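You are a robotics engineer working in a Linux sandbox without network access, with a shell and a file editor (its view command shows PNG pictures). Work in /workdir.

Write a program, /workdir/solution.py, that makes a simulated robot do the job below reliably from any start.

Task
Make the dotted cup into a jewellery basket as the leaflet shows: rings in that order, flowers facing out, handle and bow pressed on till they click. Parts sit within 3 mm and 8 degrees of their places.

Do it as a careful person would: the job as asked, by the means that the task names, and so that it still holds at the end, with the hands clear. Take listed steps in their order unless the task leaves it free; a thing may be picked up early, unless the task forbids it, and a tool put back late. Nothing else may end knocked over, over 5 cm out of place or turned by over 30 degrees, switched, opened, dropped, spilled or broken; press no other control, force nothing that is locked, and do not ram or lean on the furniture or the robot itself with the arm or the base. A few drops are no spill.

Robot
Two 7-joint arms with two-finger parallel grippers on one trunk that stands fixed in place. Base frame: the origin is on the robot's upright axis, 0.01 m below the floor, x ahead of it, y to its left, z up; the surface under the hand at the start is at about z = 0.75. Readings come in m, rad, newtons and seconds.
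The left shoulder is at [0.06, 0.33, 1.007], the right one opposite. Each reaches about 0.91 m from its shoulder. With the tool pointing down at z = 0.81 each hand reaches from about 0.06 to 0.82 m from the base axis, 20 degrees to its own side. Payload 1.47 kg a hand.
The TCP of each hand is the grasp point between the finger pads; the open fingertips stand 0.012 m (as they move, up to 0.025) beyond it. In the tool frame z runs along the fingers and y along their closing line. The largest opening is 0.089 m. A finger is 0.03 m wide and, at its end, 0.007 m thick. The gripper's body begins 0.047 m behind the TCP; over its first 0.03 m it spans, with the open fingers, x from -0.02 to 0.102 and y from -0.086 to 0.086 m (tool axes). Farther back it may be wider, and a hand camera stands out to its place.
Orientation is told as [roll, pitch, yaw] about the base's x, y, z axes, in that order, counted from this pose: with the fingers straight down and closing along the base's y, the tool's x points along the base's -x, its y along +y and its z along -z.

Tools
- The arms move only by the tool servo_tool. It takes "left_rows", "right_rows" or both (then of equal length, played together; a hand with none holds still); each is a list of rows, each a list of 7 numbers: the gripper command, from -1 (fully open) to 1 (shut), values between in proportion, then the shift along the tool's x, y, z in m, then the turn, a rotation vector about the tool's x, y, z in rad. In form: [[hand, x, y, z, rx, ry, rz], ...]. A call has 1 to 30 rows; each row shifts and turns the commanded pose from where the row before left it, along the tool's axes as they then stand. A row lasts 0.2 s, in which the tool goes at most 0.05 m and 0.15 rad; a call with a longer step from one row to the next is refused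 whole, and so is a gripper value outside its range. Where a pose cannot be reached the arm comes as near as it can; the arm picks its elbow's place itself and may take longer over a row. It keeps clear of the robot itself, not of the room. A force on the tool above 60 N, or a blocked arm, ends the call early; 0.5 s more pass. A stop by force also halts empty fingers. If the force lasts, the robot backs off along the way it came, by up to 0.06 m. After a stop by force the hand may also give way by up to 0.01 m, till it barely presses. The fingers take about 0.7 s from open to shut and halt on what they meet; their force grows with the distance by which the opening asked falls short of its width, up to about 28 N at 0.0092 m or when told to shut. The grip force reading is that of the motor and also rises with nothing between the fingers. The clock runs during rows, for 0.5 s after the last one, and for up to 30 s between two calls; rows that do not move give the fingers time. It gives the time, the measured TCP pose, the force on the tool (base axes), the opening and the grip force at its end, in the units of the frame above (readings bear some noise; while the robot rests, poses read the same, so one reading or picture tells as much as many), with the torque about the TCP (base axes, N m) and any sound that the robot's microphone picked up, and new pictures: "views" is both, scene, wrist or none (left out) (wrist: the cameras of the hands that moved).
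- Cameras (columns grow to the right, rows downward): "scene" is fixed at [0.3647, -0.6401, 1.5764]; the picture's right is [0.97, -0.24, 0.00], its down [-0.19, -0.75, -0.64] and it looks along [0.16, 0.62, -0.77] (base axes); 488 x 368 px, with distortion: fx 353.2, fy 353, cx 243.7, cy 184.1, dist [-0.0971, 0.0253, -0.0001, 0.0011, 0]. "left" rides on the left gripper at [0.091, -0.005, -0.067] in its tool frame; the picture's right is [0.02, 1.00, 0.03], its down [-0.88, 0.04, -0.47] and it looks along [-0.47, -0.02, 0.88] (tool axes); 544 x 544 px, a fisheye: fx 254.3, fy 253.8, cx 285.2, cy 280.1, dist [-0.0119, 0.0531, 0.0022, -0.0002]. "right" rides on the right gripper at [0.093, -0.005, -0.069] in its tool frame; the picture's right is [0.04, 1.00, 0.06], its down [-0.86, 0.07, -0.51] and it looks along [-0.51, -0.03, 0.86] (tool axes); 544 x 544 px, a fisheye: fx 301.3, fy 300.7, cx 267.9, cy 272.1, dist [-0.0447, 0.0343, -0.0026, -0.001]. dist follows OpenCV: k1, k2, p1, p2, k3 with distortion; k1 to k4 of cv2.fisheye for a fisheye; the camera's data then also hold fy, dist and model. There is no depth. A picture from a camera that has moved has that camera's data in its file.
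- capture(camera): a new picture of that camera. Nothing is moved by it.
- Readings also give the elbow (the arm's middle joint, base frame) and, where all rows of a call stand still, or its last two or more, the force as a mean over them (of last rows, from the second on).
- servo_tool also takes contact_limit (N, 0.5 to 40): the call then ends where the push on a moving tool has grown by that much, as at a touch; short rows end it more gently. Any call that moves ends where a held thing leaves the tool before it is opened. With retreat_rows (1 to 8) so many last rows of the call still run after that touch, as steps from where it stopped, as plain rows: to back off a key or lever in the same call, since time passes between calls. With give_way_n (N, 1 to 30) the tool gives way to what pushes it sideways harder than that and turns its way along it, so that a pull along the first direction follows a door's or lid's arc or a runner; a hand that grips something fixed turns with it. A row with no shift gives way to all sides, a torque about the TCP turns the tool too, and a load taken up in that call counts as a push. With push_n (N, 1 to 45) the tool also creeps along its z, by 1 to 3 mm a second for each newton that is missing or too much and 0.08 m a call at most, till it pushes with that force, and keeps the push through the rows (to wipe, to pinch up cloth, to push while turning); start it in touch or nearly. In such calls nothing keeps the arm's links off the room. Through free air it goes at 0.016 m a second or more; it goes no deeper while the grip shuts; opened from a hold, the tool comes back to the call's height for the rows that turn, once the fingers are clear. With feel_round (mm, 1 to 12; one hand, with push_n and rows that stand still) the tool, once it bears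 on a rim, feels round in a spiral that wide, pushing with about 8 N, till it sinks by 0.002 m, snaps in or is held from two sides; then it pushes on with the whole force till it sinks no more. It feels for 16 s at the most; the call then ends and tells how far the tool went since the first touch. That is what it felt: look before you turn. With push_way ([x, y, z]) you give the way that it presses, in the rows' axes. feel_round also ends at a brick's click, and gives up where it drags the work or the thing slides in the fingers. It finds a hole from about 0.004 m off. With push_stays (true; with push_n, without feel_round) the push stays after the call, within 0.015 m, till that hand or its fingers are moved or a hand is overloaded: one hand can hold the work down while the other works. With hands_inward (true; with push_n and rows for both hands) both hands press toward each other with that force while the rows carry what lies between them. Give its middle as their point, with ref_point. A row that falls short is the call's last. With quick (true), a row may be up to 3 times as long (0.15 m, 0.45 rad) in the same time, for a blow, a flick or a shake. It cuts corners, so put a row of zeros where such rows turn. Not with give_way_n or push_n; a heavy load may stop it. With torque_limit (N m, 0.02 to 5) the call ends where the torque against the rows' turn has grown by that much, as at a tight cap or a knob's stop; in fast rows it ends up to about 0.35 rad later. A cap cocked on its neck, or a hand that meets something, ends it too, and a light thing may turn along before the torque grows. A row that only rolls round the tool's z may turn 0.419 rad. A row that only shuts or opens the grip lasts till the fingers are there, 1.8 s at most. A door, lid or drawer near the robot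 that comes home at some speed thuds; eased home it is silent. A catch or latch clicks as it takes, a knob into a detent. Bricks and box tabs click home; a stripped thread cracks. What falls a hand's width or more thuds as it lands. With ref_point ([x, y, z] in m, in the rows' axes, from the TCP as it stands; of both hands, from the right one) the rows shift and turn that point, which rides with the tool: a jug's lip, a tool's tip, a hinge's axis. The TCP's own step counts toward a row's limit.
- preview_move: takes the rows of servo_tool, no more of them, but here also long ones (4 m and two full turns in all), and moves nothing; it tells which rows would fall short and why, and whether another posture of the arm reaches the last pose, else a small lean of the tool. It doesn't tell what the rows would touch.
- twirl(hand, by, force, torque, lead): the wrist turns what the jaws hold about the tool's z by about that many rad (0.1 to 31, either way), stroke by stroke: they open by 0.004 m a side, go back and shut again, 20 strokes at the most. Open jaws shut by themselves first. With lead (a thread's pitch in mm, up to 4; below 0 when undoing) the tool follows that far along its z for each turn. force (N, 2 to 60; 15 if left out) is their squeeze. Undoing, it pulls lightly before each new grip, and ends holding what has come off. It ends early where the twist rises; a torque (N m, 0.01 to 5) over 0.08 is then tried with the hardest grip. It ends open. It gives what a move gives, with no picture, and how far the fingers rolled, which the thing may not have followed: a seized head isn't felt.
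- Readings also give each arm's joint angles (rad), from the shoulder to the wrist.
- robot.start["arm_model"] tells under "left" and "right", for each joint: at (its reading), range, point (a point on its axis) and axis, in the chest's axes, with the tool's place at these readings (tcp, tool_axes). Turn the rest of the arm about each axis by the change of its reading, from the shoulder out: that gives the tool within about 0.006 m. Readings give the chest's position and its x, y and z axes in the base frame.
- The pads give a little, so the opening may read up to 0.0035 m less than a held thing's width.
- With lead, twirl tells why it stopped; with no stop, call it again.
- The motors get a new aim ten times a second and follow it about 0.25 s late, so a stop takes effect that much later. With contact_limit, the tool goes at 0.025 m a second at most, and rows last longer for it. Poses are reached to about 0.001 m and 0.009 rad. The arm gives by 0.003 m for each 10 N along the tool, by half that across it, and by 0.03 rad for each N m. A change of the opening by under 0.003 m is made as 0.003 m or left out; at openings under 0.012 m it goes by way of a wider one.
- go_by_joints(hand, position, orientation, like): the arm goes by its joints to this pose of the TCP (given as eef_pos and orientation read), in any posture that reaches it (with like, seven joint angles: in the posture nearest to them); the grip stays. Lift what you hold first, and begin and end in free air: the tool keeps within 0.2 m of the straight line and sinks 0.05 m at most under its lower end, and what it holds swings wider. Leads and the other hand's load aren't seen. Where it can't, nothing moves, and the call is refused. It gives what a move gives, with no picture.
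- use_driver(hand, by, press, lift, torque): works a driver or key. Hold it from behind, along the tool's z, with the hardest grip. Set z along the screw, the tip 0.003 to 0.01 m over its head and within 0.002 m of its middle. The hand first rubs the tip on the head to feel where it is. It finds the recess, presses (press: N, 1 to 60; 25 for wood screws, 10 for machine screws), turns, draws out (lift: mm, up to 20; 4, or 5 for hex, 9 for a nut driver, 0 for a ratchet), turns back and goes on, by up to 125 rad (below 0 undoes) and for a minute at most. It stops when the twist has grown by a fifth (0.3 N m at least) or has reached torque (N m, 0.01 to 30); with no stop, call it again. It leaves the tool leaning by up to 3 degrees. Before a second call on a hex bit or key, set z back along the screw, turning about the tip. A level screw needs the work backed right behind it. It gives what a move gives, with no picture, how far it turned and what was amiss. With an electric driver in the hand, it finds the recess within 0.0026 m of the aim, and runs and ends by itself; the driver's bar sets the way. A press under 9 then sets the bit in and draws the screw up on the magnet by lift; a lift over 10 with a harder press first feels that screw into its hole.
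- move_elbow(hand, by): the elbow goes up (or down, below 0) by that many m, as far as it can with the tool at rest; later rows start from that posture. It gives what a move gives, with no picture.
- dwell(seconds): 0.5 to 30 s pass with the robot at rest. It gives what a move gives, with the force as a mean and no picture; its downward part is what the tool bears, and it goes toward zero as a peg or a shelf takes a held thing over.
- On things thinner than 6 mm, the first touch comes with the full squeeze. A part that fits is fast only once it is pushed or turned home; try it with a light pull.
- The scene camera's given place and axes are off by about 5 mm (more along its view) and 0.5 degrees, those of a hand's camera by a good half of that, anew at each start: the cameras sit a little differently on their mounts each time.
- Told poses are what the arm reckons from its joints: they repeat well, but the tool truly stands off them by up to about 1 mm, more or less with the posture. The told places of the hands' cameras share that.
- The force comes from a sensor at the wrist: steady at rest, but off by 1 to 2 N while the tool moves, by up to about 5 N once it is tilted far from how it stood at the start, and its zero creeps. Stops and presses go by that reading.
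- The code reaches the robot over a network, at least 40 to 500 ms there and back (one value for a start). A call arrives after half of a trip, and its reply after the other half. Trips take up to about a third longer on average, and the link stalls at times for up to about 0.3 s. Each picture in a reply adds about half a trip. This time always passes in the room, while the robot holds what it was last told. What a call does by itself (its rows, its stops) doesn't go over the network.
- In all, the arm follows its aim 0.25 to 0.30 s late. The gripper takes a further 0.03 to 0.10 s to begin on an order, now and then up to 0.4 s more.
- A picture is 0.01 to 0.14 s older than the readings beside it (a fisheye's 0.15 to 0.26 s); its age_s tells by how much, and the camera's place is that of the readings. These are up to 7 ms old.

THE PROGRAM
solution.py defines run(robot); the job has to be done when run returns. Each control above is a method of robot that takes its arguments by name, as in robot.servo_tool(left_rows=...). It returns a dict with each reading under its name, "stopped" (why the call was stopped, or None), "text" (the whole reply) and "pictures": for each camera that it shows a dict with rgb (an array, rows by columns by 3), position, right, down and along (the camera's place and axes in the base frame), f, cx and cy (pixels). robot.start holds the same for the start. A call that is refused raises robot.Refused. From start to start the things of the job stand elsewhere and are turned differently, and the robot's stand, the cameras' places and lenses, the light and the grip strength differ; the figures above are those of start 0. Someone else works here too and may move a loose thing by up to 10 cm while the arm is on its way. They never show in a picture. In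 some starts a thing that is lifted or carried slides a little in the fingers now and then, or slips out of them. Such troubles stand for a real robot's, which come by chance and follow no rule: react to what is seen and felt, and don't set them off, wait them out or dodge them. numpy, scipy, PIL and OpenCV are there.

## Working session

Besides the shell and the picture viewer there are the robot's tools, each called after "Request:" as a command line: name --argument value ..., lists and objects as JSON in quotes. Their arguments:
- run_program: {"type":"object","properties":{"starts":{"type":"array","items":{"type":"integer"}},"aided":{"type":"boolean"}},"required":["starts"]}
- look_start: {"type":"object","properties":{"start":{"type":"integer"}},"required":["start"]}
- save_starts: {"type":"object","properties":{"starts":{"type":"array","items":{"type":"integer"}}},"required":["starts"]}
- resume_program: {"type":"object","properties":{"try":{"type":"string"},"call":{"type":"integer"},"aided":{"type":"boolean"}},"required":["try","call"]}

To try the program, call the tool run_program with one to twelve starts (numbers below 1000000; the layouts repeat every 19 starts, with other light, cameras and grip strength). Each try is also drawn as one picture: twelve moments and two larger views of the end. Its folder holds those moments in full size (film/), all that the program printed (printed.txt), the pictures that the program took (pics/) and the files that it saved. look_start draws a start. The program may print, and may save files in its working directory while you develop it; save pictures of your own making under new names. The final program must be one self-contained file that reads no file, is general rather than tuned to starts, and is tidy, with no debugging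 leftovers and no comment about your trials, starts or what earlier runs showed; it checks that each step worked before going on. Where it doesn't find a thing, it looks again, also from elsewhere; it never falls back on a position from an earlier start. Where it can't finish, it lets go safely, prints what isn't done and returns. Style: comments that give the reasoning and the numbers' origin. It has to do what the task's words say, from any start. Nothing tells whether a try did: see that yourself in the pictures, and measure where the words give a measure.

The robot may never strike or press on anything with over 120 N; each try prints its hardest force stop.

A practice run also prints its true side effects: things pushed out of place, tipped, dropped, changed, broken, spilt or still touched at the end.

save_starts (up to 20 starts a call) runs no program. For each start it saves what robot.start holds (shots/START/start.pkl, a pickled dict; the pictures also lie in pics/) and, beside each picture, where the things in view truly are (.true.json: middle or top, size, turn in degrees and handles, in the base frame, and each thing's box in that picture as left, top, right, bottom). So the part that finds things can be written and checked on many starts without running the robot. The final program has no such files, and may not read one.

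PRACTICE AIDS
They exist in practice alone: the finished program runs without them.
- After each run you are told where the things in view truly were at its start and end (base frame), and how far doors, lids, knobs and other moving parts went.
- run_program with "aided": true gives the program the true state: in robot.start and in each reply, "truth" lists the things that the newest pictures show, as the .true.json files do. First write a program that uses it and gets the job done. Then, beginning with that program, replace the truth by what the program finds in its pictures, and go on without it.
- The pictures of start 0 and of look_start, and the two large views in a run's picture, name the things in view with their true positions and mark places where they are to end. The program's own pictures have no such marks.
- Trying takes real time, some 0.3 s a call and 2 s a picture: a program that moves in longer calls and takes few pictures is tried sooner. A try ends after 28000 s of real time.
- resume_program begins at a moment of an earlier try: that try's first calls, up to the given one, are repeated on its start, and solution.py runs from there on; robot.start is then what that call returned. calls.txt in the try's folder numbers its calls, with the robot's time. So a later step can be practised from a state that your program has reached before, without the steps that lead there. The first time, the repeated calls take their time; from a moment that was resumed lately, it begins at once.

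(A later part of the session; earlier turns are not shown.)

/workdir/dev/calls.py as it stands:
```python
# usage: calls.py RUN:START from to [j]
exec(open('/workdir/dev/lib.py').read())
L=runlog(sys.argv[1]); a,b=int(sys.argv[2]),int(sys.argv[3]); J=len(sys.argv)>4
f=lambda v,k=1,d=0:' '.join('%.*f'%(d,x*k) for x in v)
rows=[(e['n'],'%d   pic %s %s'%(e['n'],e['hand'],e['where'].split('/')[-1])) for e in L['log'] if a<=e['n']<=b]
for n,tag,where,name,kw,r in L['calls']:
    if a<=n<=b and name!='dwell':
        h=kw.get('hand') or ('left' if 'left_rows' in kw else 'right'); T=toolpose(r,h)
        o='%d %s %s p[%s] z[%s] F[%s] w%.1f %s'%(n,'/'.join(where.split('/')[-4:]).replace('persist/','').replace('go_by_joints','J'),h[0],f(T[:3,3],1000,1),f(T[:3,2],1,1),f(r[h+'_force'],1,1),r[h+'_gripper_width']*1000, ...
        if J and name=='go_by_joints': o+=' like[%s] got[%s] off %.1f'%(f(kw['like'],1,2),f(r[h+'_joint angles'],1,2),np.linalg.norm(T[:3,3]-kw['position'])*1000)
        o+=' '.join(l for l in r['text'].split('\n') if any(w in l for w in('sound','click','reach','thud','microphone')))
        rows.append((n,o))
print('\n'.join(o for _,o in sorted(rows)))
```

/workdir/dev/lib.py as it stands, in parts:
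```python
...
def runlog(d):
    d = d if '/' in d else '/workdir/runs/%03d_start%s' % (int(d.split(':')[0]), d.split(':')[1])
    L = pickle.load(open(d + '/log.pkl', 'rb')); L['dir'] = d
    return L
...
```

```bash
cd /workdir && cat src/60_bench.py; cat dev/lib.py dev/spy.py dev/full.py dev/final.sh dev/build.sh
```

```text
# ---------------------------------------------------------------- what stands where

def seat(name, rings_below=0):
    """A part's place in the cup's frame, at size 1, as the leaflet shows it."""
    if name in PEGS:
        # Halfway between the sockets. The flower's weight leans a peg 8 degrees outward.
        side = turn(Z * np.pi * (name == WHITE_PEG))
        return side @ shift(np.array([0, 36, 35.2]) * MM) @ turn(-X * 8 * DEG)
    levels = {POST: CUP_FLOOR, HANDLE: CUP_HEIGHT - SOCKET_DEPTH,
              BOW: CUP_HEIGHT - SOCKET_DEPTH + HANDLE_HEIGHT - CLIP_DEPTH}
    return shift(Z * levels.get(name, CUP_FLOOR + DISC_HEIGHT + RING_HEIGHT * rings_below) * MM)


class Bench:
    """The robot, and what it knows of the things before it. A thing with match 0 is lost."""

    def __init__(self, robot):
        self.robot, self.readings, self.settled, self.clicked = robot, robot.start, True, False
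        self.table, self.size = 0.75, 1.0  # till the cup has been measured
        self.things, self.heaps = {}, []   # what stands on the table
        self.seated = {}                   # what is in the basket, with its pose in the cup's frame
        self.misses, self.surveys = [], 0  # what a close look did not bear out
        self.arms = self.left, self.right = Arm(self, 'left'), Arm(self, 'right')

    def call(self, control, **arguments):
        try:
            reply = getattr(self.robot, control)(**arguments)
        except self.robot.Refused as refusal:
            raise Setback(f'{control} was refused: {refusal}') from None
        self.clicked |= any(sound in str(reply.get('heard')) for sound in ('snap', 'click'))
        if control != 'capture':
            self.readings, self.settled = reply, control == 'dwell'
            for arm in self.arms:
                arm.check_hold()
        return reply

    def settle(self):
        if not self.settled:
            self.call('dwell', seconds=0.5)

    @property
    def cup(self):
        return self.things[CUP]

    def place_of(self, name):
        """The part as it should sit in the basket."""
        rings = [ring for ring in self.seated if ring in RINGS] + [name]
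        pose = seat(name, rings.index(name))
        pose[:3, 3] *= self.size
        if name in RINGS:
            pose[:2, 3] = self.seated[POST][:2, 3]
        return self.in_basket(name, pose)

    def in_basket(self, name, pose):
        return Body(ALOFT[name], self.cup.pose @ pose, self.size, name)

    def note_seated(self, part):
        self.things.pop(part.name, None)
        self.seated[part.name] = inverse(self.cup.pose) @ part.pose
        self.cup.shape = self.shape_of(CUP)

    def shape_of(self, name, shapes=SHAPES):
        """Once the handle is on, it and the cup are one rigid thing."""
        return CUP_WITH_HANDLE if name == CUP and HANDLE in self.seated else shapes[name]

    def standing(self, *but):
        """Everything but these and what the hands hold."""
        parts = [self.in_basket(name, pose) for name, pose in self.seated.items()
                 if CUP in self.things and name != HANDLE]
        return [body for body in [*self.things.values(), *parts] if body.name not in but] + self.heaps

    def around(self, body, within=0.06):
        others = self.standing() + self.left.load() + self.right.load()
        return [other for other in others if other.name != body.name
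                and other.distance(body.middle[None])[0] < body.radius + within]

    def nearer_arm(self, body):
        return min(self.arms, key=lambda arm: np.linalg.norm(body.middle - arm.shoulder) + bool(arm.held))

    def under(self, body):
        return np.r_[body.middle[:2], self.table]

    def from_cup(self, body):
        return np.linalg.norm(self.under(body) - self.under(self.cup))

    # -- finding things

    def survey(self):
        """Looks the table over, each time from other places, and finds what is not where it was."""
        offset = carry(turn(Z * 2.4 * self.surveys), (0.04, 0, 0.01)) * bool(self.surveys)
        self.surveys += 1
        for arm in self.arms:
            arm.park()
        views = [view for arm in self.arms if not arm.held for view in arm.tour(offset)]
        in_use = [*self.seated] + [arm.held.name for arm in self.arms if arm.held]
        # The most telling shapes come first: what they explain can't be taken for a later one.
        names = LEAFLET, CUP, *BOARDS, POST, HANDLE, *RINGS, BOW, YELLOW_PEG, WHITE_PEG
        wanted = [name for name in names if name not in in_use and not self.still_there(name, views)]
        for k, name in enumerate(wanted):
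            self.locate(name, views, self.standing(*wanted[k:]))
        self.heaps = []
        self.heaps = Chart(views, self.table, self.standing()).heaps()

    def still_there(self, name, views):
        body = self.things.get(name)
        if body is None or not body.match:
            return False
        if name == LEAFLET:
            return body.match > 0.7
        return any(arm.held for arm in self.arms) or weigh(
            nearest(views, body.middle), body.at(body.pose), leeway(MM, DEG), self.around(body)) > 0.45

    def locate(self, name, views, known):
        """Notes the likeliest place of the thing in these views."""
        if name == LEAFLET:
            body = find_leaflet([view for view in views if view.pose[2, 2] > -0.9], self.table)
            if body.match > 0.7 and CUP not in self.things:
                self.table = body.pose[2, 3]
        elif name == CUP:
            body = find_cup(views, self.table, [other for other in known if other.name not in self.seated])
        elif name in BOARDS:
            body = find_board(views, name, Chart(views, self.table, known), self.size)
        else:
            body = self.likeliest(name, views, known)
        NOTE('locate', name, body and body.match, body and body.middle)
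        if body and body.match > 0.3:
            self.note_cup(body) if name == CUP else self.things.update({name: body})

    def note_cup(self, cup):
        """The cup looks the same after half a turn: its y keeps to its side, at first the far one."""
        old = self.things.get(CUP)
        if cup.pose[:3, 1] @ (old.pose[:3, 1] if old else X) < 0:
            cup.pose = cup.pose @ turn(Z * np.pi)
        if old:
            cup.shape, cup.size = old.shape, self.size
        else:
            self.table, self.size = cup.pose[2, 3], cup.size
        self.things[CUP] = cup

    def likeliest(self, name, views, known):
        chart = Chart(views, self.table, known)
        spots, heaps = chart.spots(SHAPES[name].radius, 12 if name == POST else 6), chart.heaps()
        board, holders = (RING_BOARD, STUDS) if name in RINGS else (TRIM_BOARD, [BLOCK] * (name == HANDLE))
        if board in self.things:
            spots = [self.things[board].outward(np.r_[at, 0] * MM) for at in holders] + spots

        def credit(body):
            """Folds of cloth, a place tried in vain and another part's place all speak against it."""
            doubts = [heap.distance(body.middle[None])[0] < 0.01 for heap in heaps]
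            doubts += [np.linalg.norm(miss.middle - body.middle) < 0.025
                       for miss in self.misses if miss.name == name and miss.match < 0.35]
            doubts += [4 * (np.linalg.norm(other.middle - body.middle) < 0.012)
                       for other in known if other.name not in BOARDS]
            return body.match - 0.25 * sum(doubts)

        found = []
        for spot in spots:
            found.append(find_part(views, name, spot, self.size, known))
            if credit(found[-1]) > 0.7:
                break
        return max((body for body in found if credit(body) > 0.1), key=credit, default=None)

    def search(self, name, near):
        """Looks for a lost thing: if near, only around where it was, from twice a close-up's distance."""
        if near and name in self.things:
            old = self.things[name]
            spot = Body(old.shape, shift(self.under(old)), 0.01, name)
            views = self.nearer_arm(spot).close_ups(spot, (0, 0), (-70, 30), (70, 30), distances=(0.3, 0.34))
            self.locate(name, views, self.standing(name))
            self.things[name].match *= self.things[name].match > 0.45
        else:
            self.survey()

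    def inspect(self, name):
        """Finds the thing and tells for sure how it lies, by close-ups from three sides."""
        searches = iter((True, False, False))
        while True:
            body = self.things.get(name)
            if body and body.match:
                side = (0, 40, -40)[len(self.misses) % 3]  # what is doubtful from here may be plain from there
                views = self.nearer_arm(body).close_ups(body, (0, 10), (side - 50, 42), (side + 50, 42))
                found = self.make_out(body, views)
                NOTE('inspect', name, found.match, found.middle)
                if found.match > (0.45 if name == CUP else 0.5):
                    self.things[name] = found
                    return views
                self.misses.append(found)
                body.match = 0
            near = next(searches, None)
            if near is None:
                raise Setback(f'the {name} is nowhere to be seen')
            self.search(name, near)

    def make_out(self, body, views):
        for board in self.around(body, 0.02):
            if board.name in BOARDS:
                play, board.pose[2, 3] = leeway((2 * MM, 2 * MM, 0), (0, 0, DEG)), self.table
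                fit(views, {board: play}, self.around(board, 0), 0.5 * MM)
        if body.name == CUP:
            turns = [body.at(body.pose @ turn(Z * angle * DEG)) for angle in range(-84, 91, 6)]
            return seek(views, turns, 0.012, [0], leeway(2 * MM, (0, 0, 4 * DEG)), self.around(body))
        part = find_part(views, body.name, self.under(body), self.size, self.standing(body.name))
        part.pose = shift(Z * max(self.table - part.bottom, 0)) @ part.pose
        return part

    def gauge(self):
        """Close-ups of the cup from all round settle the cameras' mounts, the size and the table's height."""
        cups = []
        for arm in self.arms:
            cup = self.cup.at(self.cup.pose)
            views = arm.close_ups(cup, (0, 50), (90, 45), (180, 40), (-90, 45), (0, 0))
            play = leeway(3 * MM, (0, 0, 4 * DEG), 0.01)
            weigh(views, cup, play, reaches=(8, 6, 4, 3, 2))
            if min(weigh([view], cup.at(cup.pose), leeway(2 * MM, 0)) for view in views) < 0.45:
                raise Setback('the cup is not where it was')
            cup.match = arm.fit_mount(views + arm.finger_views, {cup: play}, leeway(3 * MM, DEG))
            cups.append(cup)
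        self.size = np.mean([cup.size for cup in cups])
        cup.pose = rigid(cup.pose[:3, :3], np.mean([cup.pose[:3, 3] for cup in cups], 0))
        self.things[CUP], self.table = cup, cup.pose[2, 3]
        for name, body in self.things.items():
            body.size = self.size if name != LEAFLET else 1

    def read_leaflet(self):
        """The order of the rings, from a close-up of each pair of their steps."""
        if LEAFLET not in self.things or self.things[LEAFLET].match < 0.7:
            self.survey()
        if LEAFLET not in self.things:
            raise Setback('the leaflet is nowhere to be seen')
        leaflet, views = self.things[LEAFLET], []
        for pair in (ICONS[:2], ICONS[2:]):
            spot = Body(SHAPES[CUP], shift(leaflet.outward(carry(SHEET, np.mean(pair, 0)) * MM)), 0.01)
            arm, front = self.nearer_arm(spot), -leaflet.pose[:3, 1]
            arm.other.park()
            arm.look_at(spot, [front + Z * up for up in (0.6, 1, 0.3)], (0.17, 0.22, 0.3))
            views.append(arm.view())
        if weigh(views, leaflet, leeway(4 * MM, DEG), reaches=(8, 6, 4, 3, 2, 1)) < 0.5:
            raise Setback('the leaflet is not where it was')
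        leaflet.match = 1
        return read_ring_order(views, leaflet)

    def tell_rings_apart(self):
        """From straight above they all just glare, so their sides are compared."""
        samples = []
        for name in RINGS:
            views, ring = self.inspect(name), self.things[name]
            sides = ring.outward(ring.shape.skin[np.abs(ring.shape.skin[:, 1, 2]) < 0.5, 0])
            samples.append([(view, sides[view.clear(sides, ring, self.around(ring))]) for view in views[-2:]])
        for ring, name in zip([self.things[name] for name in RINGS], name_rings(samples)):
            self.things[name], ring.name = ring, name

    def review(self, views):
        """Finds anew how the cup stands, and how the post and the pegs sit, for they can slide."""
        cup = self.cup
        turns = [cup.at(cup.pose @ turn(Z * angle * DEG)) for angle in range(-12, 13, 4)]
        play = leeway((1.5 * MM, 1.5 * MM, 0.5 * MM), (0, 0, 2 * DEG))
        found = seek(views, turns, 8 * MM, [0], play, self.around(cup), keep=3)
        NOTE('review cup', found.match, (found.pose - cup.pose)[:3, 3] / MM, heading(found.pose[:3, 0]) / DEG)
        if found.match < 0.35:
            cup.match = 0
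            raise Setback('the cup is not where it was')
        self.things[CUP] = found
        for name in {POST, *PEGS} & {*self.seated}:
            part = self.place_of(name)
            if name == POST:
                guesses, span, play = [part], 7 * MM, leeway(MM, (DEG, DEG, 0))
            else:
                guesses = [self.in_basket(name, turn(Z * angle * DEG) @ inverse(found.pose) @ part.pose)
                           for angle in range(-40, 41, 2)]
                span, play = MM, leeway(0.7 * MM, 2 * DEG)
            part = seek(views, guesses, span, [0], play, self.around(part), keep=4)
            NOTE('review', name, part.match, (inverse(found.pose) @ part.pose)[:3, 3] / MM / self.size, rotvec(inverse(self.place_of(name).pose) @ part.pose) / DEG)
            if part.match > 0.45:
                self.note_seated(part)
import os; os.environ["OMP_NUM_THREADS"]=os.environ["OPENBLAS_NUM_THREADS"]="1"
import glob, sys, json, pickle, time
for _f in sorted(glob.glob('/workdir/src/[0-9]*.py')):
    exec(compile(open(_f).read().replace('    return shares\n', '    fit.last = dict(locals()); return shares\n').replace('        found = []\n', '        found = []; fit.seen = []\n').replace('                found.append((rows,', '                fit.seen.append((body, body.inward(points), pull @ body.pose[:3, :3] * body.size, view)); found.append((rows,'), _f, 'exec'))
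from PIL import Image, ImageDraw
sys.path.insert(0, '/workdir/dev')
from cam import load, tile, plane
np.set_printoptions(precision=4, suppress=True, linewidth=170)
def overlay(view, bodies, others=(), zoom=None, pad=14, label='', px=450, centre=None, draw=True):
    uvs = []
    for b in bodies:
        o = view.outline(b, [x for x in list(bodies) + list(others) if x is not b])
        uvs.append(o[1])
    allp = np.vstack([view.project(b.outward(b.shape.corners)) for b in (centre or bodies)])
    allp = np.clip(allp, 0, 543)
    lo, hi = allp.min(0) - pad, allp.max(0) + pad
    c = (lo + hi) / 2; half = max(hi - lo) / 2
    z = px / (2 * half)
    M = np.array([[z, 0, px / 2 - z * c[0]], [0, z, px / 2 - z * c[1]]])
    im = cv2.warpAffine(view.raw, M, (px, px), flags=cv2.INTER_CUBIC)
    im = Image.fromarray(im); d = ImageDraw.Draw(im)
    if draw:
        for uv, col in zip(uvs, itertools.cycle([(0, 255, 0), (255, 0, 255), (0, 255, 255), (0, 0, 255)])):
            for u, v in uv @ M[:, :2].T + M[:, 2]:
                d.rectangle([round(u), round(v), round(u) + (px > 300), round(v) + (px > 300)], fill=col)
    d.text((3, 3), label, fill=(0, 255, 0))
    return im
R0=np.diag([-1.,1,-1])
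def toolpose(st,h): return rigid(Rotation.from_euler('xyz',st[h+'_orientation']).as_matrix()@R0,st[h+'_eef_pos'])
def logview(e,fix=np.eye(4)):
    h=e['hand']
    return View(e['pic'],fix,[Body(hand_shape(round(e['state'][h+'_gripper_width']/MM,1)),toolpose(e['state'],h))])
def show(T): return '%s mm %s deg'%(np.round(T[:3,3]*1000,2),np.round(rotvec(T)/DEG,2))

from scipy.spatial import cKDTree
def refine(theta, cases, free=None, rounds=5, sigma=1.0, reaches=(2, 1.5, 1)):
    """cases: dict(views, loose, build={body: fn(theta)}, kw). Joint least squares over the model's numbers."""
    keys = list(free or theta); t0 = dict(theta)
    for it in range(rounds):
        H = np.eye(len(keys)) / sigma ** 2; g = np.array([(t0[k] - theta[k]) / sigma ** 2 for k in keys]); sc = []; rms = []
        cache = {}
        def shape(fn, k):
            if (fn, k) not in cache:
                th = dict(theta)
                if k: th[k] += 0.05
                sh = fn(th); e = sh.edges
                cache[fn, k] = sh, cKDTree(np.c_[e[:, 0], e[:, 4] * 0.02])
            return cache[fn, k]
        for c in cases:
            for b, fn in c['build'].items(): b.shape = shape(fn, None)[0]
            sc.append(fit(c['views'], c['loose'], reaches=reaches, **c.get('kw', {})).max())
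            L = fit.last; J = []
            for body, pts, pull, view in fit.seen:
                j = np.zeros((len(pts), len(keys)))
                if body in c['build']:
                    e0 = body.shape.edges; e0 = e0[cKDTree(e0[:, 0]).query(pts)[1]]
                    for i, k in enumerate(keys):
                        sh, tree = shape(c['build'][body], k)
                        e = sh.edges[tree.query(np.c_[e0[:, 0], e0[:, 4] * 0.02])[1]]
                        d = e[:, 0] - e0[:, 0]; t = unit(e[:, 1]); d -= t * (d * t).sum(1, keepdims=True)
                        d[np.linalg.norm(d, axis=1) > 0.25 * MM] = 0
                        j[:, i] = (d * pull).sum(1) / 0.05
                J.append(j)
            J = np.vstack(J); A = L['rows']; w = L['trust']; r = L['gaps'] - A @ L['step']
            K = np.linalg.solve((A.T * w) @ A + np.eye(A.shape[1]), (A.T * w) @ J)
            H += (J.T * w) @ J - ((J.T * w) @ A) @ K; g += J.T @ (w * r); rms.append(np.sqrt((w * r * r).sum() / w.sum()))
        d = np.linalg.solve(H, g)
        for k, x in zip(keys, d): theta[k] += float(np.clip(x, -0.7, 0.7))
    print('share %.3f rms %.3f' % (np.mean(sc), np.mean(rms)), ', '.join('%s=%.2f(%.2f)' % (k, theta[k], s) for k, s in zip(keys, np.sqrt(np.diag(np.linalg.inv(H))))))
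    return theta
def picview(f, fix, w=88.8):
    import os
    pic = load(f); h = 'left' if 'left' in os.path.basename(f) else 'right'
    s = int(f.split('_start')[1].split('/')[0]); st = pickle.load(open(f'/workdir/shots/{s}/start.pkl', 'rb'))
    mount = inverse(toolpose(st, h)) @ View(st['pictures'][h]).pose
    return View(pic, fix, [Body(hand_shape(w), View(pic).pose @ inverse(mount))])

RUNS = {int(d.split('start')[1]): d for d in sorted(glob.glob('/workdir/runs/01[01]_start*'))}
def loadrun(d):
    d = RUNS.get(d, d); L = pickle.load(open(d + '/log.pkl', 'rb'))
    for e in L['log']: e['pic']['rgb'] = cv2.imdecode(e['pic']['rgb'], 1)
    return L
def views_of(L, *tags):
    out = []
    for e in L['log']:
        if e['tag'] in tags:
            v = logview(e, L['fix'][e['hand']]); v.e = e; out.append(v)
    return out
TRUE = {CUP: 'basket body', POST: 'ring post', HANDLE: 'arched handle', BOW: 'white bow', WHITE_PEG: WHITE_PEG, YELLOW_PEG: YELLOW_PEG,
        'gold ring': 'wide gold ring', 'silver ring': 'wide silver ring', 'red stone ring': 'red stone ring', 'blue stone ring': 'blue stone ring'}
def loadfixed(s):
    L = loadrun(s); L['fix'] = pickle.load(open('/workdir/tmp/fixes.pkl', 'rb'))[s]
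    t = [e for e in L['log'] if e['tag'] == 'survey'][-1]['truth']; L['truth'] = t
    L['table'] = t['basket body']['foot_top_z'][0]; L['size'] = t['trim board']['size'][1] / 0.26
    return L
def pmap(f, xs):
    import multiprocessing as mp
    cv2.setNumThreads(1)
    with mp.get_context('fork').Pool(2) as p: return p.map(f, xs, 1)
def truebody(n, t, size, table):
    b = Body(SHAPES[n], turn(Z * t['yaw'] * DEG) @ turn(X * t['tilt'] * DEG) @ turn(Z * np.pi * (n in (*PEGS, BOW))), 1 if n == LEAFLET else size, n)
    b.pose = shift(np.r_[t['centre'][:2], max(t['foot_top_z'][0], table)] - np.r_[b.middle[:2], b.bottom]) @ b.pose
    return b
def fakebench(s):
    L = loadfixed(s)
    class R: start = pickle.load(open('/workdir/shots/0/start.pkl', 'rb'))
    b = Bench(R); b.readings = dict(R.start, **[e for e in L['log'] if e['tag'] == 'home'][-1]['state']); b.table, b.size = L['table'], L['size']
    for n, m in {**TRUE, LEAFLET: 'jewellery basket leaflet', RING_BOARD: RING_BOARD, TRIM_BOARD: TRIM_BOARD}.items():
        b.things[n] = truebody(n, L['truth'][m], b.size, b.table)
    for n in (POST, BOW, *PEGS, *RINGS):
        x = b.things[n]; h = x.bottom - b.table
        if abs(L['truth'][TRUE[n]]['tilt'] - 99) > 3: x.pose = shift(Z * (min(np.array([0, 5, 13]) * MM * b.size, key=lambda k: abs(k - h)) - h)) @ x.pose
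        else: x.pose = shift(Z * 0.003) @ x.pose
    return b
def setarm(b, a, q):
    T = a.forward(q)[0]; b.readings[a.name + '_joint angles'] = q; b.readings[a.name + '_eef_pos'] = T[:3, 3]
    b.readings[a.name + '_orientation'] = Rotation.from_matrix((T @ FINGERS_DOWN)[:3, :3]).as_euler('xyz')
def runlog(d):
    d = d if '/' in d else '/workdir/runs/%03d_start%s' % (int(d.split(':')[0]), d.split(':')[1])
    L = pickle.load(open(d + '/log.pkl', 'rb')); L['dir'] = d
    return L
def runview(L, e):
    fs = [f for f in sorted(glob.glob(L['dir'] + '/pics/*.png'), key=lambda f: int(os.path.basename(f).split('_')[0])) if int(os.path.basename(f).split('_')[0])]
    fs = fs[len(fs) - len(L['log']):]; f = fs[[x is e for x in L['log']].index(True)]; assert e['hand'] in f
    e['pic']['rgb'] = np.array(Image.open(f).convert('RGB'))
    v = logview(e, L['fix'][e['hand']]); o = 'left' if e['hand'] == 'right' else 'right'
    v.screens.append(Body(hand_shape(round(e['state'][o + '_gripper_width'] / MM, 1)), toolpose(e['state'], o))); v.e = e
    return v
def belief(L, n):
    b = [x for x in L['beliefs'] if x[0] >= n][0]
    return {k: Body(SHAPES[k], p, s, k) for k, (p, s, m) in b[1].items()}
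def benchat(L, n):
    class R: start = pickle.load(open('/workdir/shots/0/start.pkl', 'rb'))
    b = Bench(R); b.readings = dict(R.start, **[c for c in L['calls'] if c[0] <= n][-1][5]); B = belief(L, n)
    S = [x for x in L['beliefs'] if x[0] >= n][0]
    if len(S) > 3: return thaw(b, S[3])
    b.table = [x for x in L['beliefs'] if x[0] >= n][0][2]; b.size = [x for k, x in B.items() if k != LEAFLET][0].size; b.things = dict(B)
    for a in b.arms:
        a.aim = a.tool; a.fix = L['fix'][a.name]
        for k, x in B.items():
            if a.opening < 0.05 and k not in (LEAFLET, *BOARDS) and x.distance(carry(a.tool, [Z * 0.018]))[0] < 0.012 and b.readings[a.name + '_finger_force'] > 8:
                a.held, a.grasp, a.width = b.things.pop(k), inverse(x.pose) @ a.tool, a.opening; a.command = 1; break
    for k, x in list(b.things.items()):
        if k != CUP and CUP in b.things and np.linalg.norm((x.middle - b.cup.middle)[:2]) < 0.05: b.seated[k] = inverse(b.cup.pose) @ b.things.pop(k).pose
    return b
exec(open('/workdir/dev/spy.py').read())
def NOTE(*a): print(*[np.round(x, 2) if isinstance(x, (float, np.ndarray, np.floating)) else x for x in a])
def dry(b):
    """Lets the bench run moves without a robot."""
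    def call(control, **kw):
        if control == 'go_by_joints':
            a = getattr(b, kw['hand']); setarm(b, a, np.array(kw['like'])); print('J', a.name, np.round(kw['position'], 3), np.round(a.tool[:3, 2], 2))
        if control == 'servo_tool':
            a = b.left if 'left_rows' in kw else b.right; T = a.aim
            for r in kw[a.name + '_rows']: T = T @ shift(r[1:4]) @ turn(r[4:])
            if not a.held: b.readings[a.name + '_gripper_width'] = (1 - r[0]) / 2 * WIDEST
            setarm(b, a, a.postures(T, 0.0)[0])
        return dict(stopped=None, text='')
    b.call = call; return b


# ======== development only: records what the program saw
import pickle, time, traceback, sys
NOTES = []
def NOTE(*a):
    NOTES.append('%d: ' % Spy.me.n + ' '.join(str(np.round(x, 2)) if isinstance(x, (float, np.ndarray, np.floating)) else str(x) for x in a))
class Spy:
    def __init__(self, robot):
        self._r = robot; self.start = robot.start; self.Refused = robot.Refused; Spy.me = self; self.bench = None
        self.log = []; self.calls = []; self.truth = {}; self.state = robot.start; self.note(robot.start); self.tag = ''; self.n = 0; self.beliefs = []
    def note(self, rep):
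        for t in rep.get('truth') or []:
            if isinstance(t, dict): self.truth[t['name']] = t
    def believe(self):
        b = self.bench
        if b:
            try: self.beliefs.append((self.n, {x.name: (x.pose, x.size, x.match) for x in b.standing() + b.left.load() + b.right.load() if x.name}, b.table, freeze(b)))
            except KeyError: pass
    def __getattr__(self, name):
        def call(**kw):
            self.believe(); self.n += 1
            f = sys._getframe(1); st = []
            while f and f.f_code.co_name != 'run': st.append(f.f_code.co_name); f = f.f_back
            where = '/'.join(x for x in st[::-1] if x[0] != '<' and x not in ('call', 'view'))
            try: rep = getattr(self._r, name)(**kw); self.note(rep)
            except self.Refused as e:
                self.n -= 1; NOTE('REFUSED', where, name, str(e), {k: np.round(v, 2).tolist() for k, v in kw.items() if k in ('like', 'position')}); raise
            if name == 'capture':
                pic = dict(rep['pictures'][kw['camera']]); pic['rgb'] = None
                self.log.append(dict(tag=self.tag, where=where, n=self.n, hand=kw['camera'], pic=pic, state={k: v for k, v in self.state.items() if k not in ('pictures', 'truth')}, truth=dict(self.truth)))
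            elif name != 'preview_move':
                self.state = rep; self.calls.append((self.n, self.tag, where, name, kw, {k: v for k, v in rep.items() if k not in ('pictures', 'truth')}))
            return rep
        return call
    def dump(self, **extra):
        self.believe(); open('notes.txt', 'w').write('\n'.join(NOTES) + '\n')
        pickle.dump(dict(log=self.log, calls=self.calls, beliefs=self.beliefs, **extra), open('log.pkl', 'wb'))

def freeze(b):
    body = lambda x: x and (x.name, x.pose, x.size, x.match)
    return dict(things={k: body(x) for k, x in b.things.items()}, seated=dict(b.seated), table=b.table, size=b.size, heaps=[h.shape.corners for h in b.heaps],
                arms={a.name: dict(aim=a.aim, command=a.command, held=body(a.held), grasp=a.grasp, width=a.width, fix=a.fix) for a in b.arms})
def thaw(b, S):
    def body(t):
        if t: x = Body(SHAPES[t[0]], t[1], t[2], t[0]); x.match = t[3]; return x
    b.things = {k: body(t) for k, t in S['things'].items()}; b.seated = dict(S['seated']); b.table, b.size = S['table'], S['size']; b.surveys = 1
    b.heaps = [Body(Shape([Piece(c / MM)], gap=0.02), np.eye(4)) for c in S['heaps']]
    for a in b.arms:
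        a.__dict__.update(S['arms'][a.name]); a.held = body(a.held); a.finger_views = [None]
    if CUP in b.things: b.cup.shape = b.shape_of(CUP)
    for a in b.arms:
        if a.held: a.held.shape = b.shape_of(a.held.name, ALOFT)
    return b
def restore(robot):
    import base64
    n, S, state = pickle.loads(base64.b64decode(STATE))
    pics = {h: robot.capture(camera=h)['pictures'][h] for h in ('left', 'right')}
    spy = Spy(robot); spy.start = spy.state = dict(state, pictures=pics); spy.n = n + 2
    spy.bench = thaw(Bench(spy), S)
    return spy, spy.bench
def session(robot, body):
    if 'STATE' in globals(): spy, b = restore(robot)
    else: spy = Spy(robot); b = spy.bench = Bench(spy)
    try: body(b)
    except Exception: traceback.print_exc(limit=-3)
    print(spy.state['time'], spy.n, round(time.process_time()))
    spy.dump(fix={a.name: a.fix for a in b.arms})
def TAG(t): Spy.me.tag = t
final_run = run
def run(robot):
    spy = Spy(robot); init = Bench.__init__
    def hook(self, r): init(self, r); spy.bench = self
    Bench.__init__ = hook
    try: final_run(spy)
    except Exception: traceback.print_exc(limit=-3)
    Bench.__init__ = init
    spy.dump(fix={a.name: a.fix for a in spy.bench.arms})
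#!/bin/bash
cd /workdir; cat src/[0-9]*.py | grep -v -E "^\s*(NOTE|TAG)\(|^    old = body.at\(body.pose\)$" > solution.py; python3 -m py_compile solution.py && wc -l solution.py
python3 -m pyflakes solution.py 2>/dev/null; awk 'length>120{print FILENAME": "FNR": "length}' solution.py
#!/bin/bash
cd /workdir; cat src/[0-9]*.py "$@" > solution.py; python3 -m py_compile solution.py && wc -l solution.py
```

```bash
cd /workdir && for s in 303 305 306; do echo == $s; cat runs/026_start$s/printed.txt | head -30; grep -n -E "SETBACK|REFUSED" runs/026_start$s/notes.txt | head -20; done; cat dev/flow.py dev/p2.py dev/see.py dev/rel.py
```

```text
== 303
Setback: the cup slipped out of the fingers.
Setback: the yellow flower peg slipped out of the fingers.
Setback: no hand can take the yellow flower peg as it lies.
Setback: no hand can take the yellow flower peg as it lies.
Setback: no hand can take the yellow flower peg as it lies.
Setback: no hand can take the yellow flower peg as it lies.
Setback: no hand can take the yellow flower peg as it lies.
Setback: no hand can take the yellow flower peg as it lies.
Setback: no hand can take the yellow flower peg as it lies.
Cannot go on: no hand can take the yellow flower peg as it lies.
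Not in place: yellow flower peg, handle, bow.
18:104: SETBACK the cup slipped out of the fingers
138:647: SETBACK the yellow flower peg slipped out of the fingers
141:671: SETBACK no hand can take the yellow flower peg as it lies
143:684: SETBACK no hand can take the yellow flower peg as it lies
145:696: SETBACK no hand can take the yellow flower peg as it lies
147:709: SETBACK no hand can take the yellow flower peg as it lies
149:723: SETBACK no hand can take the yellow flower peg as it lies
151:737: SETBACK no hand can take the yellow flower peg as it lies
153:751: SETBACK no hand can take the yellow flower peg as it lies
== 305
Setback: the white flower peg slipped out of the fingers.
Setback: no hand can take the white flower peg as it lies.
Setback: no hand can take the white flower peg as it lies.
Setback: no hand can take the white flower peg as it lies.
Setback: no hand can take the white flower peg as it lies.
Setback: no hand can take the white flower peg as it lies.
Setback: no hand can take the white flower peg as it lies.
Setback: no hand can take the white flower peg as it lies.
Cannot go on: no hand can take the white flower peg as it lies.
Not in place: white flower peg, yellow flower peg, handle, bow.
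113:524: SETBACK the white flower peg slipped out of the fingers
116:549: SETBACK no hand can take the white flower peg as it lies
118:563: SETBACK no hand can take the white flower peg as it lies
120:578: SETBACK no hand can take the white flower peg as it lies
122:593: SETBACK no hand can take the white flower peg as it lies
124:608: SETBACK no hand can take the white flower peg as it lies
126:623: SETBACK no hand can take the white flower peg as it lies
128:638: SETBACK no hand can take the white flower peg as it lies
== 306
Setback: the blue stone ring slipped out of the fingers.
Setback: the blue stone ring is nowhere to be seen.
Setback: the blue stone ring is nowhere to be seen.
Setback: the blue stone ring is nowhere to be seen.
Setback: the blue stone ring is nowhere to be seen.
Setback: the blue stone ring is nowhere to be seen.
Setback: the blue stone ring is nowhere to be seen.
Setback: the blue stone ring is nowhere to be seen.
Cannot go on: the blue stone ring is nowhere to be seen.
Not in place: silver ring, red stone ring, blue stone ring, white flower peg, yellow flower peg, handle, bow.
67:349: SETBACK the blue stone ring slipped out of the fingers
77:496: SETBACK the blue stone ring is nowhere to be seen
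84:632: SETBACK the blue stone ring is nowhere to be seen
91:761: SETBACK the blue stone ring is nowhere to be seen
98:885: SETBACK the blue stone ring is nowhere to be seen
104:1006: SETBACK the blue stone ring is nowhere to be seen
111:1134: SETBACK the blue stone ring is nowhere to be seen
118:1260: SETBACK the blue stone ring is nowhere to be seen
# usage: flow.py RUN:START : compact sequence of phases
exec(open('/workdir/dev/lib.py').read())
L=runlog(sys.argv[1]); last=None; out=[]
skip={'session','body','persist','install','travel','go_by_joints','go','line','settle','rise','jaws','look_at','close_ups','park','open_up','tour','sight_fingers','run','job','make_basket'}
for n,tag,where,name,kw,r in L['calls']:
    w=[x for x in where.split('/') if x not in skip]; k=(tag,'/'.join(w[:2]))
    if k!=last: out.append(('\n[%s] '%tag[:8] if not last or last[0]!=tag else '')+'%d:%s'%(n,k[1])); last=k
    if r['stopped'] and 'as was asked' not in r['stopped']: out.append('<%d %s>'%(n,r['stopped'][:70]))
    for l in r['text'].split('\n'):
        if 'heard' in l: out.append('<%d %s>'%(n,l[:14]))
print(' '.join(out))
# plans for dropped parts: p2.py name restindex count
exec(open('/workdir/dev/lib.py').read())
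name=[n for n in SHAPES if n.startswith(sys.argv[1])][0]; rest=int(sys.argv[2])
import signal; signal.signal(signal.SIGALRM,lambda *a:1/0)
def desc(w): return '%s %.1f %.0f %s'%(w.arm.name[0],w.grip.cost,w.grip.width/MM,','.join('%.0f'%x for x in -10*w.goal[2,:3]))
def one(k):
    rng=np.random.default_rng(k); s=sorted({s%19:s for s in RUNS}.values())[k%19]; b=fakebench(s)
    b.cup.pose=shift(np.r_[WORK_SPOT,b.table])@turn(-Z*90*DEG)
    for n in (POST,*RINGS,*PEGS,HANDLE,BOW):
        if n==name: break
        b.note_seated(b.place_of(n))
    home=b.under(b.things[name])
    while True:
        p=home+(b.under(b.cup)-home)*rng.uniform(0.1,1.1)+np.r_[rng.normal(0,0.04,2),0]
        on=any(b.things[x].distance((p+Z*2*MM)[None])[0]<0 for x in BOARDS)
        c=[x for x in resting(name,p+Z*on*5*MM*b.size,b.size) if -x.pose[2,:3]@unit(RESTS[name][rest][0])>0.99]; x=c[rng.integers(len(c))]
        if all(clearance(x,o)>-0.1*MM for o in b.standing(name)): break
    b.things[name]=x; hover=entry(b,name)[2]+0.015; goals=goals_of(b,name); t=time.process_time(); signal.alarm(150)
    try: w=plan(b,x,goals,hover); d=desc(w) if w else 'D '+desc(plan_detour(b,x,goals,hover))
    except ZeroDivisionError: d='TIME'
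    except Setback: d='NONE'
    signal.alarm(0)
    return '%d (%.2f %.2f) cup%.0f %s %.0fs'%(k,*p[:2],clearance(x,b.cup)*1000,d,time.process_time()-t)
print(' | '.join(pmap(one,range(int(sys.argv[3])) if len(sys.argv)<5 else map(int,sys.argv[4].split(',')))))
# usage: see.py RUN:START name n1,n2,.. [px] [pad] [raw]   (n or n@m: belief at call m)
exec(open('/workdir/dev/lib.py').read())
L=runlog(sys.argv[1]); px=int(sys.argv[4]) if len(sys.argv)>4 else 320; pad=int(sys.argv[5]) if len(sys.argv)>5 else 30; ims=[]
for x in sys.argv[3].split(','):
    n,m=(x.split('@')*2)[:2]; e=[e for e in L['log'] if e['n']==int(n)][0]; v=runview(L,e); B=belief(L,int(m))
    c=[b for k,b in B.items() if k.startswith(sys.argv[2])]
    near=[b for b in B.values() if c and b not in c and b.distance(c[0].middle[None])[0]<0.06]
    ims.append(overlay(v,c+near,centre=c,px=px,pad=pad,label=n+' '+e['hand'],draw=len(sys.argv)<7) if c else cv2.resize(v.raw,(px,px),interpolation=cv2.INTER_AREA))
tile(ims,'/workdir/tmp/a.png',min(len(ims),1600//px))
# usage: rel.py RUN:START  : true poses of parts relative to the cup, whenever they change
exec(open('/workdir/dev/lib.py').read())
L=runlog(sys.argv[1]); last={}; size=[x for k,x in L['beliefs'][-1][1].items() if k!=LEAFLET][0][1]
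for e in L['log']:
    T=e['truth']; c=T.get('basket body')
    if not c: continue
    C=shift(np.r_[c['centre'][:2],c['foot_top_z'][0]])@turn(Z*c['yaw']*DEG)
    for n,m in TRUE.items():
        t=T.get(m)
        if not t or (len(sys.argv)>2 and not any(n.startswith(k) for k in sys.argv[2].split(','))): continue
        p=carry(inverse(C),t['centre'])/MM/size
        v=np.r_[p,wrap((t['yaw']-c['yaw'])*DEG)/DEG,t['tilt']] if n!=CUP else np.r_[np.array(c['centre'])/MM,c['yaw'],c['tilt']]
        if (n==CUP or np.hypot(*p[:2])<60) and (n not in last or np.abs(v-last[n]).max()>0.6):
            last[n]=v; print(e['n'],e['where'].split('/')[-1][:8],n[:8],np.round(v,1))
```

```bash
cd /workdir && sed -n 50,77p runs/026_start306/notes.txt; python3 dev/flow.py 26:306 | head -c 2500; echo; python3 dev/rel.py 26:306 | tail -20; ls runs/026_start306
```

```text
295: align gold ring [-0.32  0.13 -0.25] 0.0
298: insert gold ring 0.0 False
305: review cup 0.75 [-0.12  0.13 -0.07] -88.34
305: review ring post 0.87 [-0.51 -0.95  4.56] [-0.01 -0.1  -0.  ]
305: sits gold ring 0.85 [-0.64  0.48  0.  ]
319: inspect blue stone ring 0.83 [0.63 0.16 0.75]
324: take blue stone ring 0.8 [-0.09 -0.24 -0.01]
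328: take blue stone ring 0.81 [-0.01 -0.17 -0.12]
335: load blue stone ring 0.8 [ 0.33 -0.23 -0.3 ] 0.0
342: review cup 0.74 [ 0.07 -0.26  0.18] -88.12
342: review ring post 0.81 [-0.58 -0.96  4.51] [-0.1  -0.28 -0.  ]
342: load blue stone ring 0.72 [0.38 0.05 0.08] 0.0
342: align blue stone ring [ -0.13   0.12 -14.72] 0.1
346: review cup 0.76 [ 0.19 -0.29  0.02] -88.13
346: review ring post 0.82 [-0.87 -1.14  4.21] [-0.21  0.03  0.  ]
346: load blue stone ring 0.67 [-0.18 -0.03  0.28] 0.0
346: align blue stone ring [ 0.15 -0.03  0.29] 0.0
349: SETBACK the blue stone ring slipped out of the fingers
367: review cup 0.83 [ 0.1   0.55 -0.18] -88.54
367: review ring post -0.08 [ 0.7  -0.9   4.55] [-0.32  0.1   0.  ]
367: sits blue stone ring 0.05 [ 2.58  2.25 -6.  ]
379: locate blue stone ring 0.72 [0.63 0.15 0.75]
390: inspect blue stone ring 0.3 [0.63 0.16 0.75]
432: locate blue stone ring 0.48 [0.31 0.19 0.76]
444: inspect blue stone ring 0.32 [0.31 0.2  0.74]
485: locate blue stone ring 0.64 [ 0.27 -0.05  0.76]
496: inspect blue stone ring 0.33 [ 0.27 -0.04  0.74]
496: SETBACK the blue stone ring is nowhere to be seen

[] 1:survey 61:read_leaflet 68:fetch_cup/move_cup 102:fetch_cup/gauge 146:tell_rings_apart/inspect 
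[ring pos] 192:put_on/pick_up 221:put_on/bring 224:put_on/watch 226:put_on/align 234:put_on/insert 239:put_on 243:put_on/true_up 
[gold rin] 257:put_on/pick_up 283:put_on/bring 286:put_on/watch 289:put_on/align 297:put_on/insert 302:put_on 
[blue sto] 306:put_on/pick_up 336:put_on/bring 338:put_on/watch 340:put_on/align 348:put_on/insert 350:put_on/draw_back <354 heard: thud, t> 357:put_on/confirm 368:put_on/pick_up 497:put_on/draw_back 498:put_on/pick_up 633:put_on/draw_back 634:put_on/pick_up 762:put_on/draw_back 765:put_on/pick_up 886:put_on/draw_back 889:put_on/pick_up 1007:put_on/draw_back 1009:put_on/pick_up 1135:put_on/draw_back 1137:put_on/pick_up 1261:clear_hands/draw_back

7 sight_fi cup [689. -93. 758. -87.   0.]
92 take cup [689. -93. 775. -86.   1.]
95 set_down cup [380.  -1. 776. -88.   1.]
109 close_up cup [380.   0. 758. -88.   0.]
227 align ring pos [  1.   -0.   94.9 179.    0. ]
231 align ring pos [  0.2   7.   80.9 179.    0. ]
241 install ring pos [ -0.  -1.  29. 179.   0.]
290 align gold rin [  1.   -1.   74.9 -21.    1. ]
294 align gold rin [ -0.   -1.   59.9 -21.    1. ]
304 install gold rin [ -1.1  -2.   12.  -18.    0. ]
341 align blue sto [ -0.1  -2.   73.9 -20.    1. ]
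345 align blue sto [ -0.   -1.   59.9 -20.    1. ]
calls.txt
film
film.png
log.pkl
notes.txt
pics
printed.txt
solution.py
```

```bash
cd /workdir && python3 dev/calls.py 26:306 346 357; python3 - <<'E'
exec(open('/workdir/dev/lib.py').read())
L=runlog('26:306')
for c in L['calls']:
    if 347<=c[0]<=355: print(c[0],c[3],c[5]['text'][:700].replace('\n',' | '),'\n')
E
```

```text
346   pic right align
347 install/align/line l p[379.6 -0.8 817.5] z[-0.0 0.0 -1.0] F[-0.4 0.4 -0.1] w22.0 
348 install/insert/line l p[379.4 0.7 798.5] z[-0.0 0.0 -1.0] F[-0.4 0.3 -0.2] w22.0 
349 install/insert/line l p[379.0 0.8 793.5] z[-0.0 0.0 -1.0] F[-0.2 0.8 0.4] w14.0 stopped in row 7 (left hand): the force on the tool changed by as much as was asked; the commanded pose now lies on the row's line, as far along as the tool got
351 put_on/draw_back/line l p[378.9 0.8 843.8] z[-0.0 0.0 -1.0] F[-0.4 0.7 -0.6] w14.0 
352 draw_back/park/travel/J l p[413.6 205.1 944.7] z[0.0 0.0 -1.0] F[-0.2 0.6 -0.5] w13.6 
353 draw_back/park/travel/J l p[329.8 359.7 999.9] z[-0.0 0.0 -1.0] F[-0.2 0.7 -0.3] w13.6 
354 draw_back/park/open_up/jaws l p[329.8 359.9 999.9] z[-0.0 -0.0 -1.0] F[-0.2 0.6 -0.4] w88.4 heard: thud, thud, thud, thud
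355 draw_back/park/travel/J r p[339.2 -227.5 924.5] z[-0.2 0.5 -0.8] F[-0.4 -0.3 0.5] w88.8 
356 draw_back/park/travel/J r p[330.1 -360.2 1000.1] z[0.0 0.0 -1.0] F[-0.3 -0.5 0.2] w88.8 
357 close_ups/look_at/travel/J r p[415.6 -202.8 931.1] z[0.2 -0.1 -1.0] F[-0.4 -0.4 0.3] w88.8 
347 servo_tool time: 537.8 | left_eef_pos: [0.3796, -0.0008, 0.8175] | left_orientation: [0.0, -0.004, 2.124] | left_force: [-0.4, 0.4, -0.1] | left_moment: [-0.06, -0.08, -0.02] | left_gripper_width: 0.022 | left_finger_force: 28.0 | left_joint angles: [0.782, 0.202, 0.021, 2.264, -0.007, 0.679, -0.209] | left_elbow: [0.137, 0.252, 1.283] | right_eef_pos: [0.3517, -0.1434, 0.867] | right_orientation: [-0.909, 0.454, -2.658] | right_force: [-0.1, -0.5, 0.5] | right_moment: [-0.03, -0.02, -0.03] | right_gripper_width: 0.0888 | right_finger_force: 0.1 | right_joint angles: [0.084, -0.087, -0.047, 2.669, 1.143, 1.138, -1.504] | right_elbow: [0.0871, -0.3299, 1.303] | left joints allow a turn about the tool's z of: [2.967, -3.316] | chest positi 

348 servo_tool time: 543.0 | left_eef_pos: [0.3794, 0.0007, 0.7985] | left_orientation: [0.002, -0.004, 2.124] | left_force: [-0.4, 0.3, -0.2] | left_moment: [-0.04, -0.08, -0.02] | left_gripper_width: 0.022 | left_finger_force: 27.7 | left_joint angles: [0.778, 0.243, 0.023, 2.278, -0.009, 0.627, -0.209] | left_elbow: [0.1459, 0.2438, 1.2791] | right_eef_pos: [0.3517, -0.1434, 0.867] | right_orientation: [-0.909, 0.456, -2.658] | right_force: [-0.1, -0.4, 0.4] | right_moment: [-0.03, -0.02, -0.03] | right_gripper_width: 0.0888 | right_finger_force: 0.1 | right_joint angles: [0.084, -0.087, -0.047, 2.669, 1.143, 1.138, -1.504] | right_elbow: [0.0871, -0.3299, 1.303] | left joints allow a turn about the tool's z of: [2.967, -4.014] | chest po 

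349 servo_tool time: 545.0 | left_eef_pos: [0.379, 0.0008, 0.7935] | left_orientation: [0.002, -0.005, 2.124] | left_force: [-0.2, 0.8, 0.4] | left_moment: [-0.06, -0.08, 0.0] | left_gripper_width: 0.014 | left_finger_force: 27.6 | left_joint angles: [0.778, 0.253, 0.023, 2.279, -0.01, 0.613, -0.209] | left_elbow: [0.1481, 0.2421, 1.277] | right_eef_pos: [0.3517, -0.1434, 0.867] | right_orientation: [-0.909, 0.454, -2.658] | right_force: [-0.2, -0.3, 0.4] | right_moment: [-0.03, -0.03, -0.03] | right_gripper_width: 0.0888 | right_finger_force: 0.0 | right_joint angles: [0.084, -0.087, -0.047, 2.669, 1.143, 1.138, -1.504] | right_elbow: [0.0871, -0.3299, 1.303] | left joints allow a turn about the tool's z of: [3.491, -4.014] | chest position 

350 dwell time: 546.1 | left_eef_pos: [0.379, 0.0007, 0.7935] | left_orientation: [0.002, -0.005, 2.124] | left_force: [-0.3, 0.9, 0.3] | left_mean force: [-0.15, 0.79, 0.34] | left_moment: [-0.08, -0.07, 0.0] | left_gripper_width: 0.014 | left_finger_force: 27.8 | left_joint angles: [0.778, 0.253, 0.023, 2.279, -0.01, 0.613, -0.209] | left_elbow: [0.1481, 0.2421, 1.277] | right_eef_pos: [0.3517, -0.1434, 0.867] | right_orientation: [-0.909, 0.454, -2.658] | right_force: [-0.2, -0.3, 0.4] | right_mean force: [-0.13, -0.4, 0.46] | right_moment: [-0.03, -0.03, -0.04] | right_gripper_width: 0.0888 | right_finger_force: 0.1 | right_joint angles: [0.084, -0.087, -0.047, 2.669, 1.143, 1.138, -1.504] | right_elbow: [0.0871, -0.3299, 1.303] | che 

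351 servo_tool time: 549.3 | left_eef_pos: [0.3789, 0.0008, 0.8438] | left_orientation: [0.0, -0.004, 2.124] | left_force: [-0.4, 0.7, -0.6] | left_moment: [-0.08, -0.07, -0.02] | left_gripper_width: 0.014 | left_finger_force: 28.2 | left_joint angles: [0.771, 0.143, 0.03, 2.251, -0.007, 0.75, -0.211] | left_elbow: [0.126, 0.263, 1.29] | right_eef_pos: [0.3517, -0.1434, 0.867] | right_orientation: [-0.909, 0.454, -2.658] | right_force: [-0.2, -0.4, 0.4] | right_moment: [-0.02, -0.02, -0.03] | right_gripper_width: 0.0888 | right_finger_force: 0.1 | right_joint angles: [0.084, -0.087, -0.047, 2.669, 1.143, 1.138, -1.504] | right_elbow: [0.0871, -0.3299, 1.303] | left joints allow a turn about the tool's z of: [2.793, -3.316] | chest position:  

352 go_by_joints time: 551.4 | left_eef_pos: [0.4136, 0.2051, 0.9447] | left_orientation: [-0.003, 0.006, -2.575] | left_force: [-0.2, 0.6, -0.5] | left_moment: [-0.08, -0.06, -0.02] | left_gripper_width: 0.0136 | left_finger_force: 27.3 | left_joint angles: [0.335, -0.293, 0.007, 2.409, -0.003, 1.026, 0.913] | left_elbow: [0.0269, 0.3412, 1.3031] | right_eef_pos: [0.3518, -0.1433, 0.8669] | right_orientation: [-0.909, 0.454, -2.658] | right_force: [0.0, -0.2, 0.3] | right_moment: [-0.03, -0.02, -0.02] | right_gripper_width: 0.0888 | right_finger_force: 0.1 | right_joint angles: [0.084, -0.087, -0.045, 2.669, 1.143, 1.138, -1.504] | right_elbow: [0.0871, -0.3299, 1.303] | chest position: [-0.0, 0.0, 1.007] | chest axes: [[1.0, 0.0, -0.0001], [ 

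353 go_by_joints time: 553.5 | left_eef_pos: [0.3298, 0.3597, 0.9999] | left_orientation: [0.001, 0.005, -1.002] | left_force: [-0.2, 0.7, -0.3] | left_moment: [-0.11, -0.05, -0.02] | left_gripper_width: 0.0136 | left_finger_force: 28.1 | left_joint angles: [-0.143, -0.726, 0.03, 2.559, 0.014, 1.309, 2.014] | left_elbow: [-0.093, 0.306, 1.2611] | right_eef_pos: [0.3517, -0.1433, 0.867] | right_orientation: [-0.909, 0.454, -2.658] | right_force: [-0.3, -0.2, 0.7] | right_moment: [-0.08, -0.03, -0.04] | right_gripper_width: 0.0888 | right_finger_force: 0.0 | right_joint angles: [0.084, -0.087, -0.047, 2.669, 1.143, 1.138, -1.504] | right_elbow: [0.0871, -0.3299, 1.303] | chest position: [-0.0002, 0.0001, 1.007] | chest axes: [[1.0, 0.0001, 0.0], 

354 servo_tool time: 554.9 | left_eef_pos: [0.3298, 0.3599, 0.9999] | left_orientation: [-0.002, -0.002, -1.004] | left_force: [-0.2, 0.6, -0.4] | left_mean force: [-0.21, 0.64, -0.31] | left_moment: [-0.08, -0.06, -0.01] | left_gripper_width: 0.0884 | left_finger_force: 0.0 | left_joint angles: [-0.143, -0.726, 0.024, 2.56, 0.017, 1.309, 2.007] | left_elbow: [-0.094, 0.3067, 1.261] | right_eef_pos: [0.3517, -0.1434, 0.867] | right_orientation: [-0.909, 0.454, -2.658] | right_force: [-0.1, -0.3, 0.6] | right_mean force: [-0.13, -0.33, 0.58] | right_moment: [-0.06, -0.02, -0.03] | right_gripper_width: 0.0888 | right_finger_force: 0.1 | right_joint angles: [0.084, -0.087, -0.047, 2.669, 1.143, 1.138, -1.504] | right_elbow: [0.0871, -0.3299, 1. 

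355 go_by_joints time: 557.8 | left_eef_pos: [0.3299, 0.3598, 0.9999] | left_orientation: [-0.002, -0.002, -1.004] | left_force: [0.0, 0.6, -0.3] | left_moment: [-0.09, -0.04, -0.01] | left_gripper_width: 0.0884 | left_finger_force: 0.1 | left_joint angles: [-0.143, -0.726, 0.024, 2.56, 0.017, 1.309, 2.007] | left_elbow: [-0.094, 0.3067, 1.261] | right_eef_pos: [0.3392, -0.2275, 0.9245] | right_orientation: [-0.389, -0.45, 2.66] | right_force: [-0.4, -0.3, 0.5] | right_moment: [-0.02, -0.06, -0.05] | right_gripper_width: 0.0888 | right_finger_force: 0.0 | right_joint angles: [-0.021, -0.405, -0.017, 2.613, 0.572, 1.227, 0.258] | right_elbow: [-0.007, -0.3301, 1.2972] | chest position: [-0.0001, 0.0, 1.007] | chest axes: [[1.0, 0.0, 0.0], [0.0, 
```

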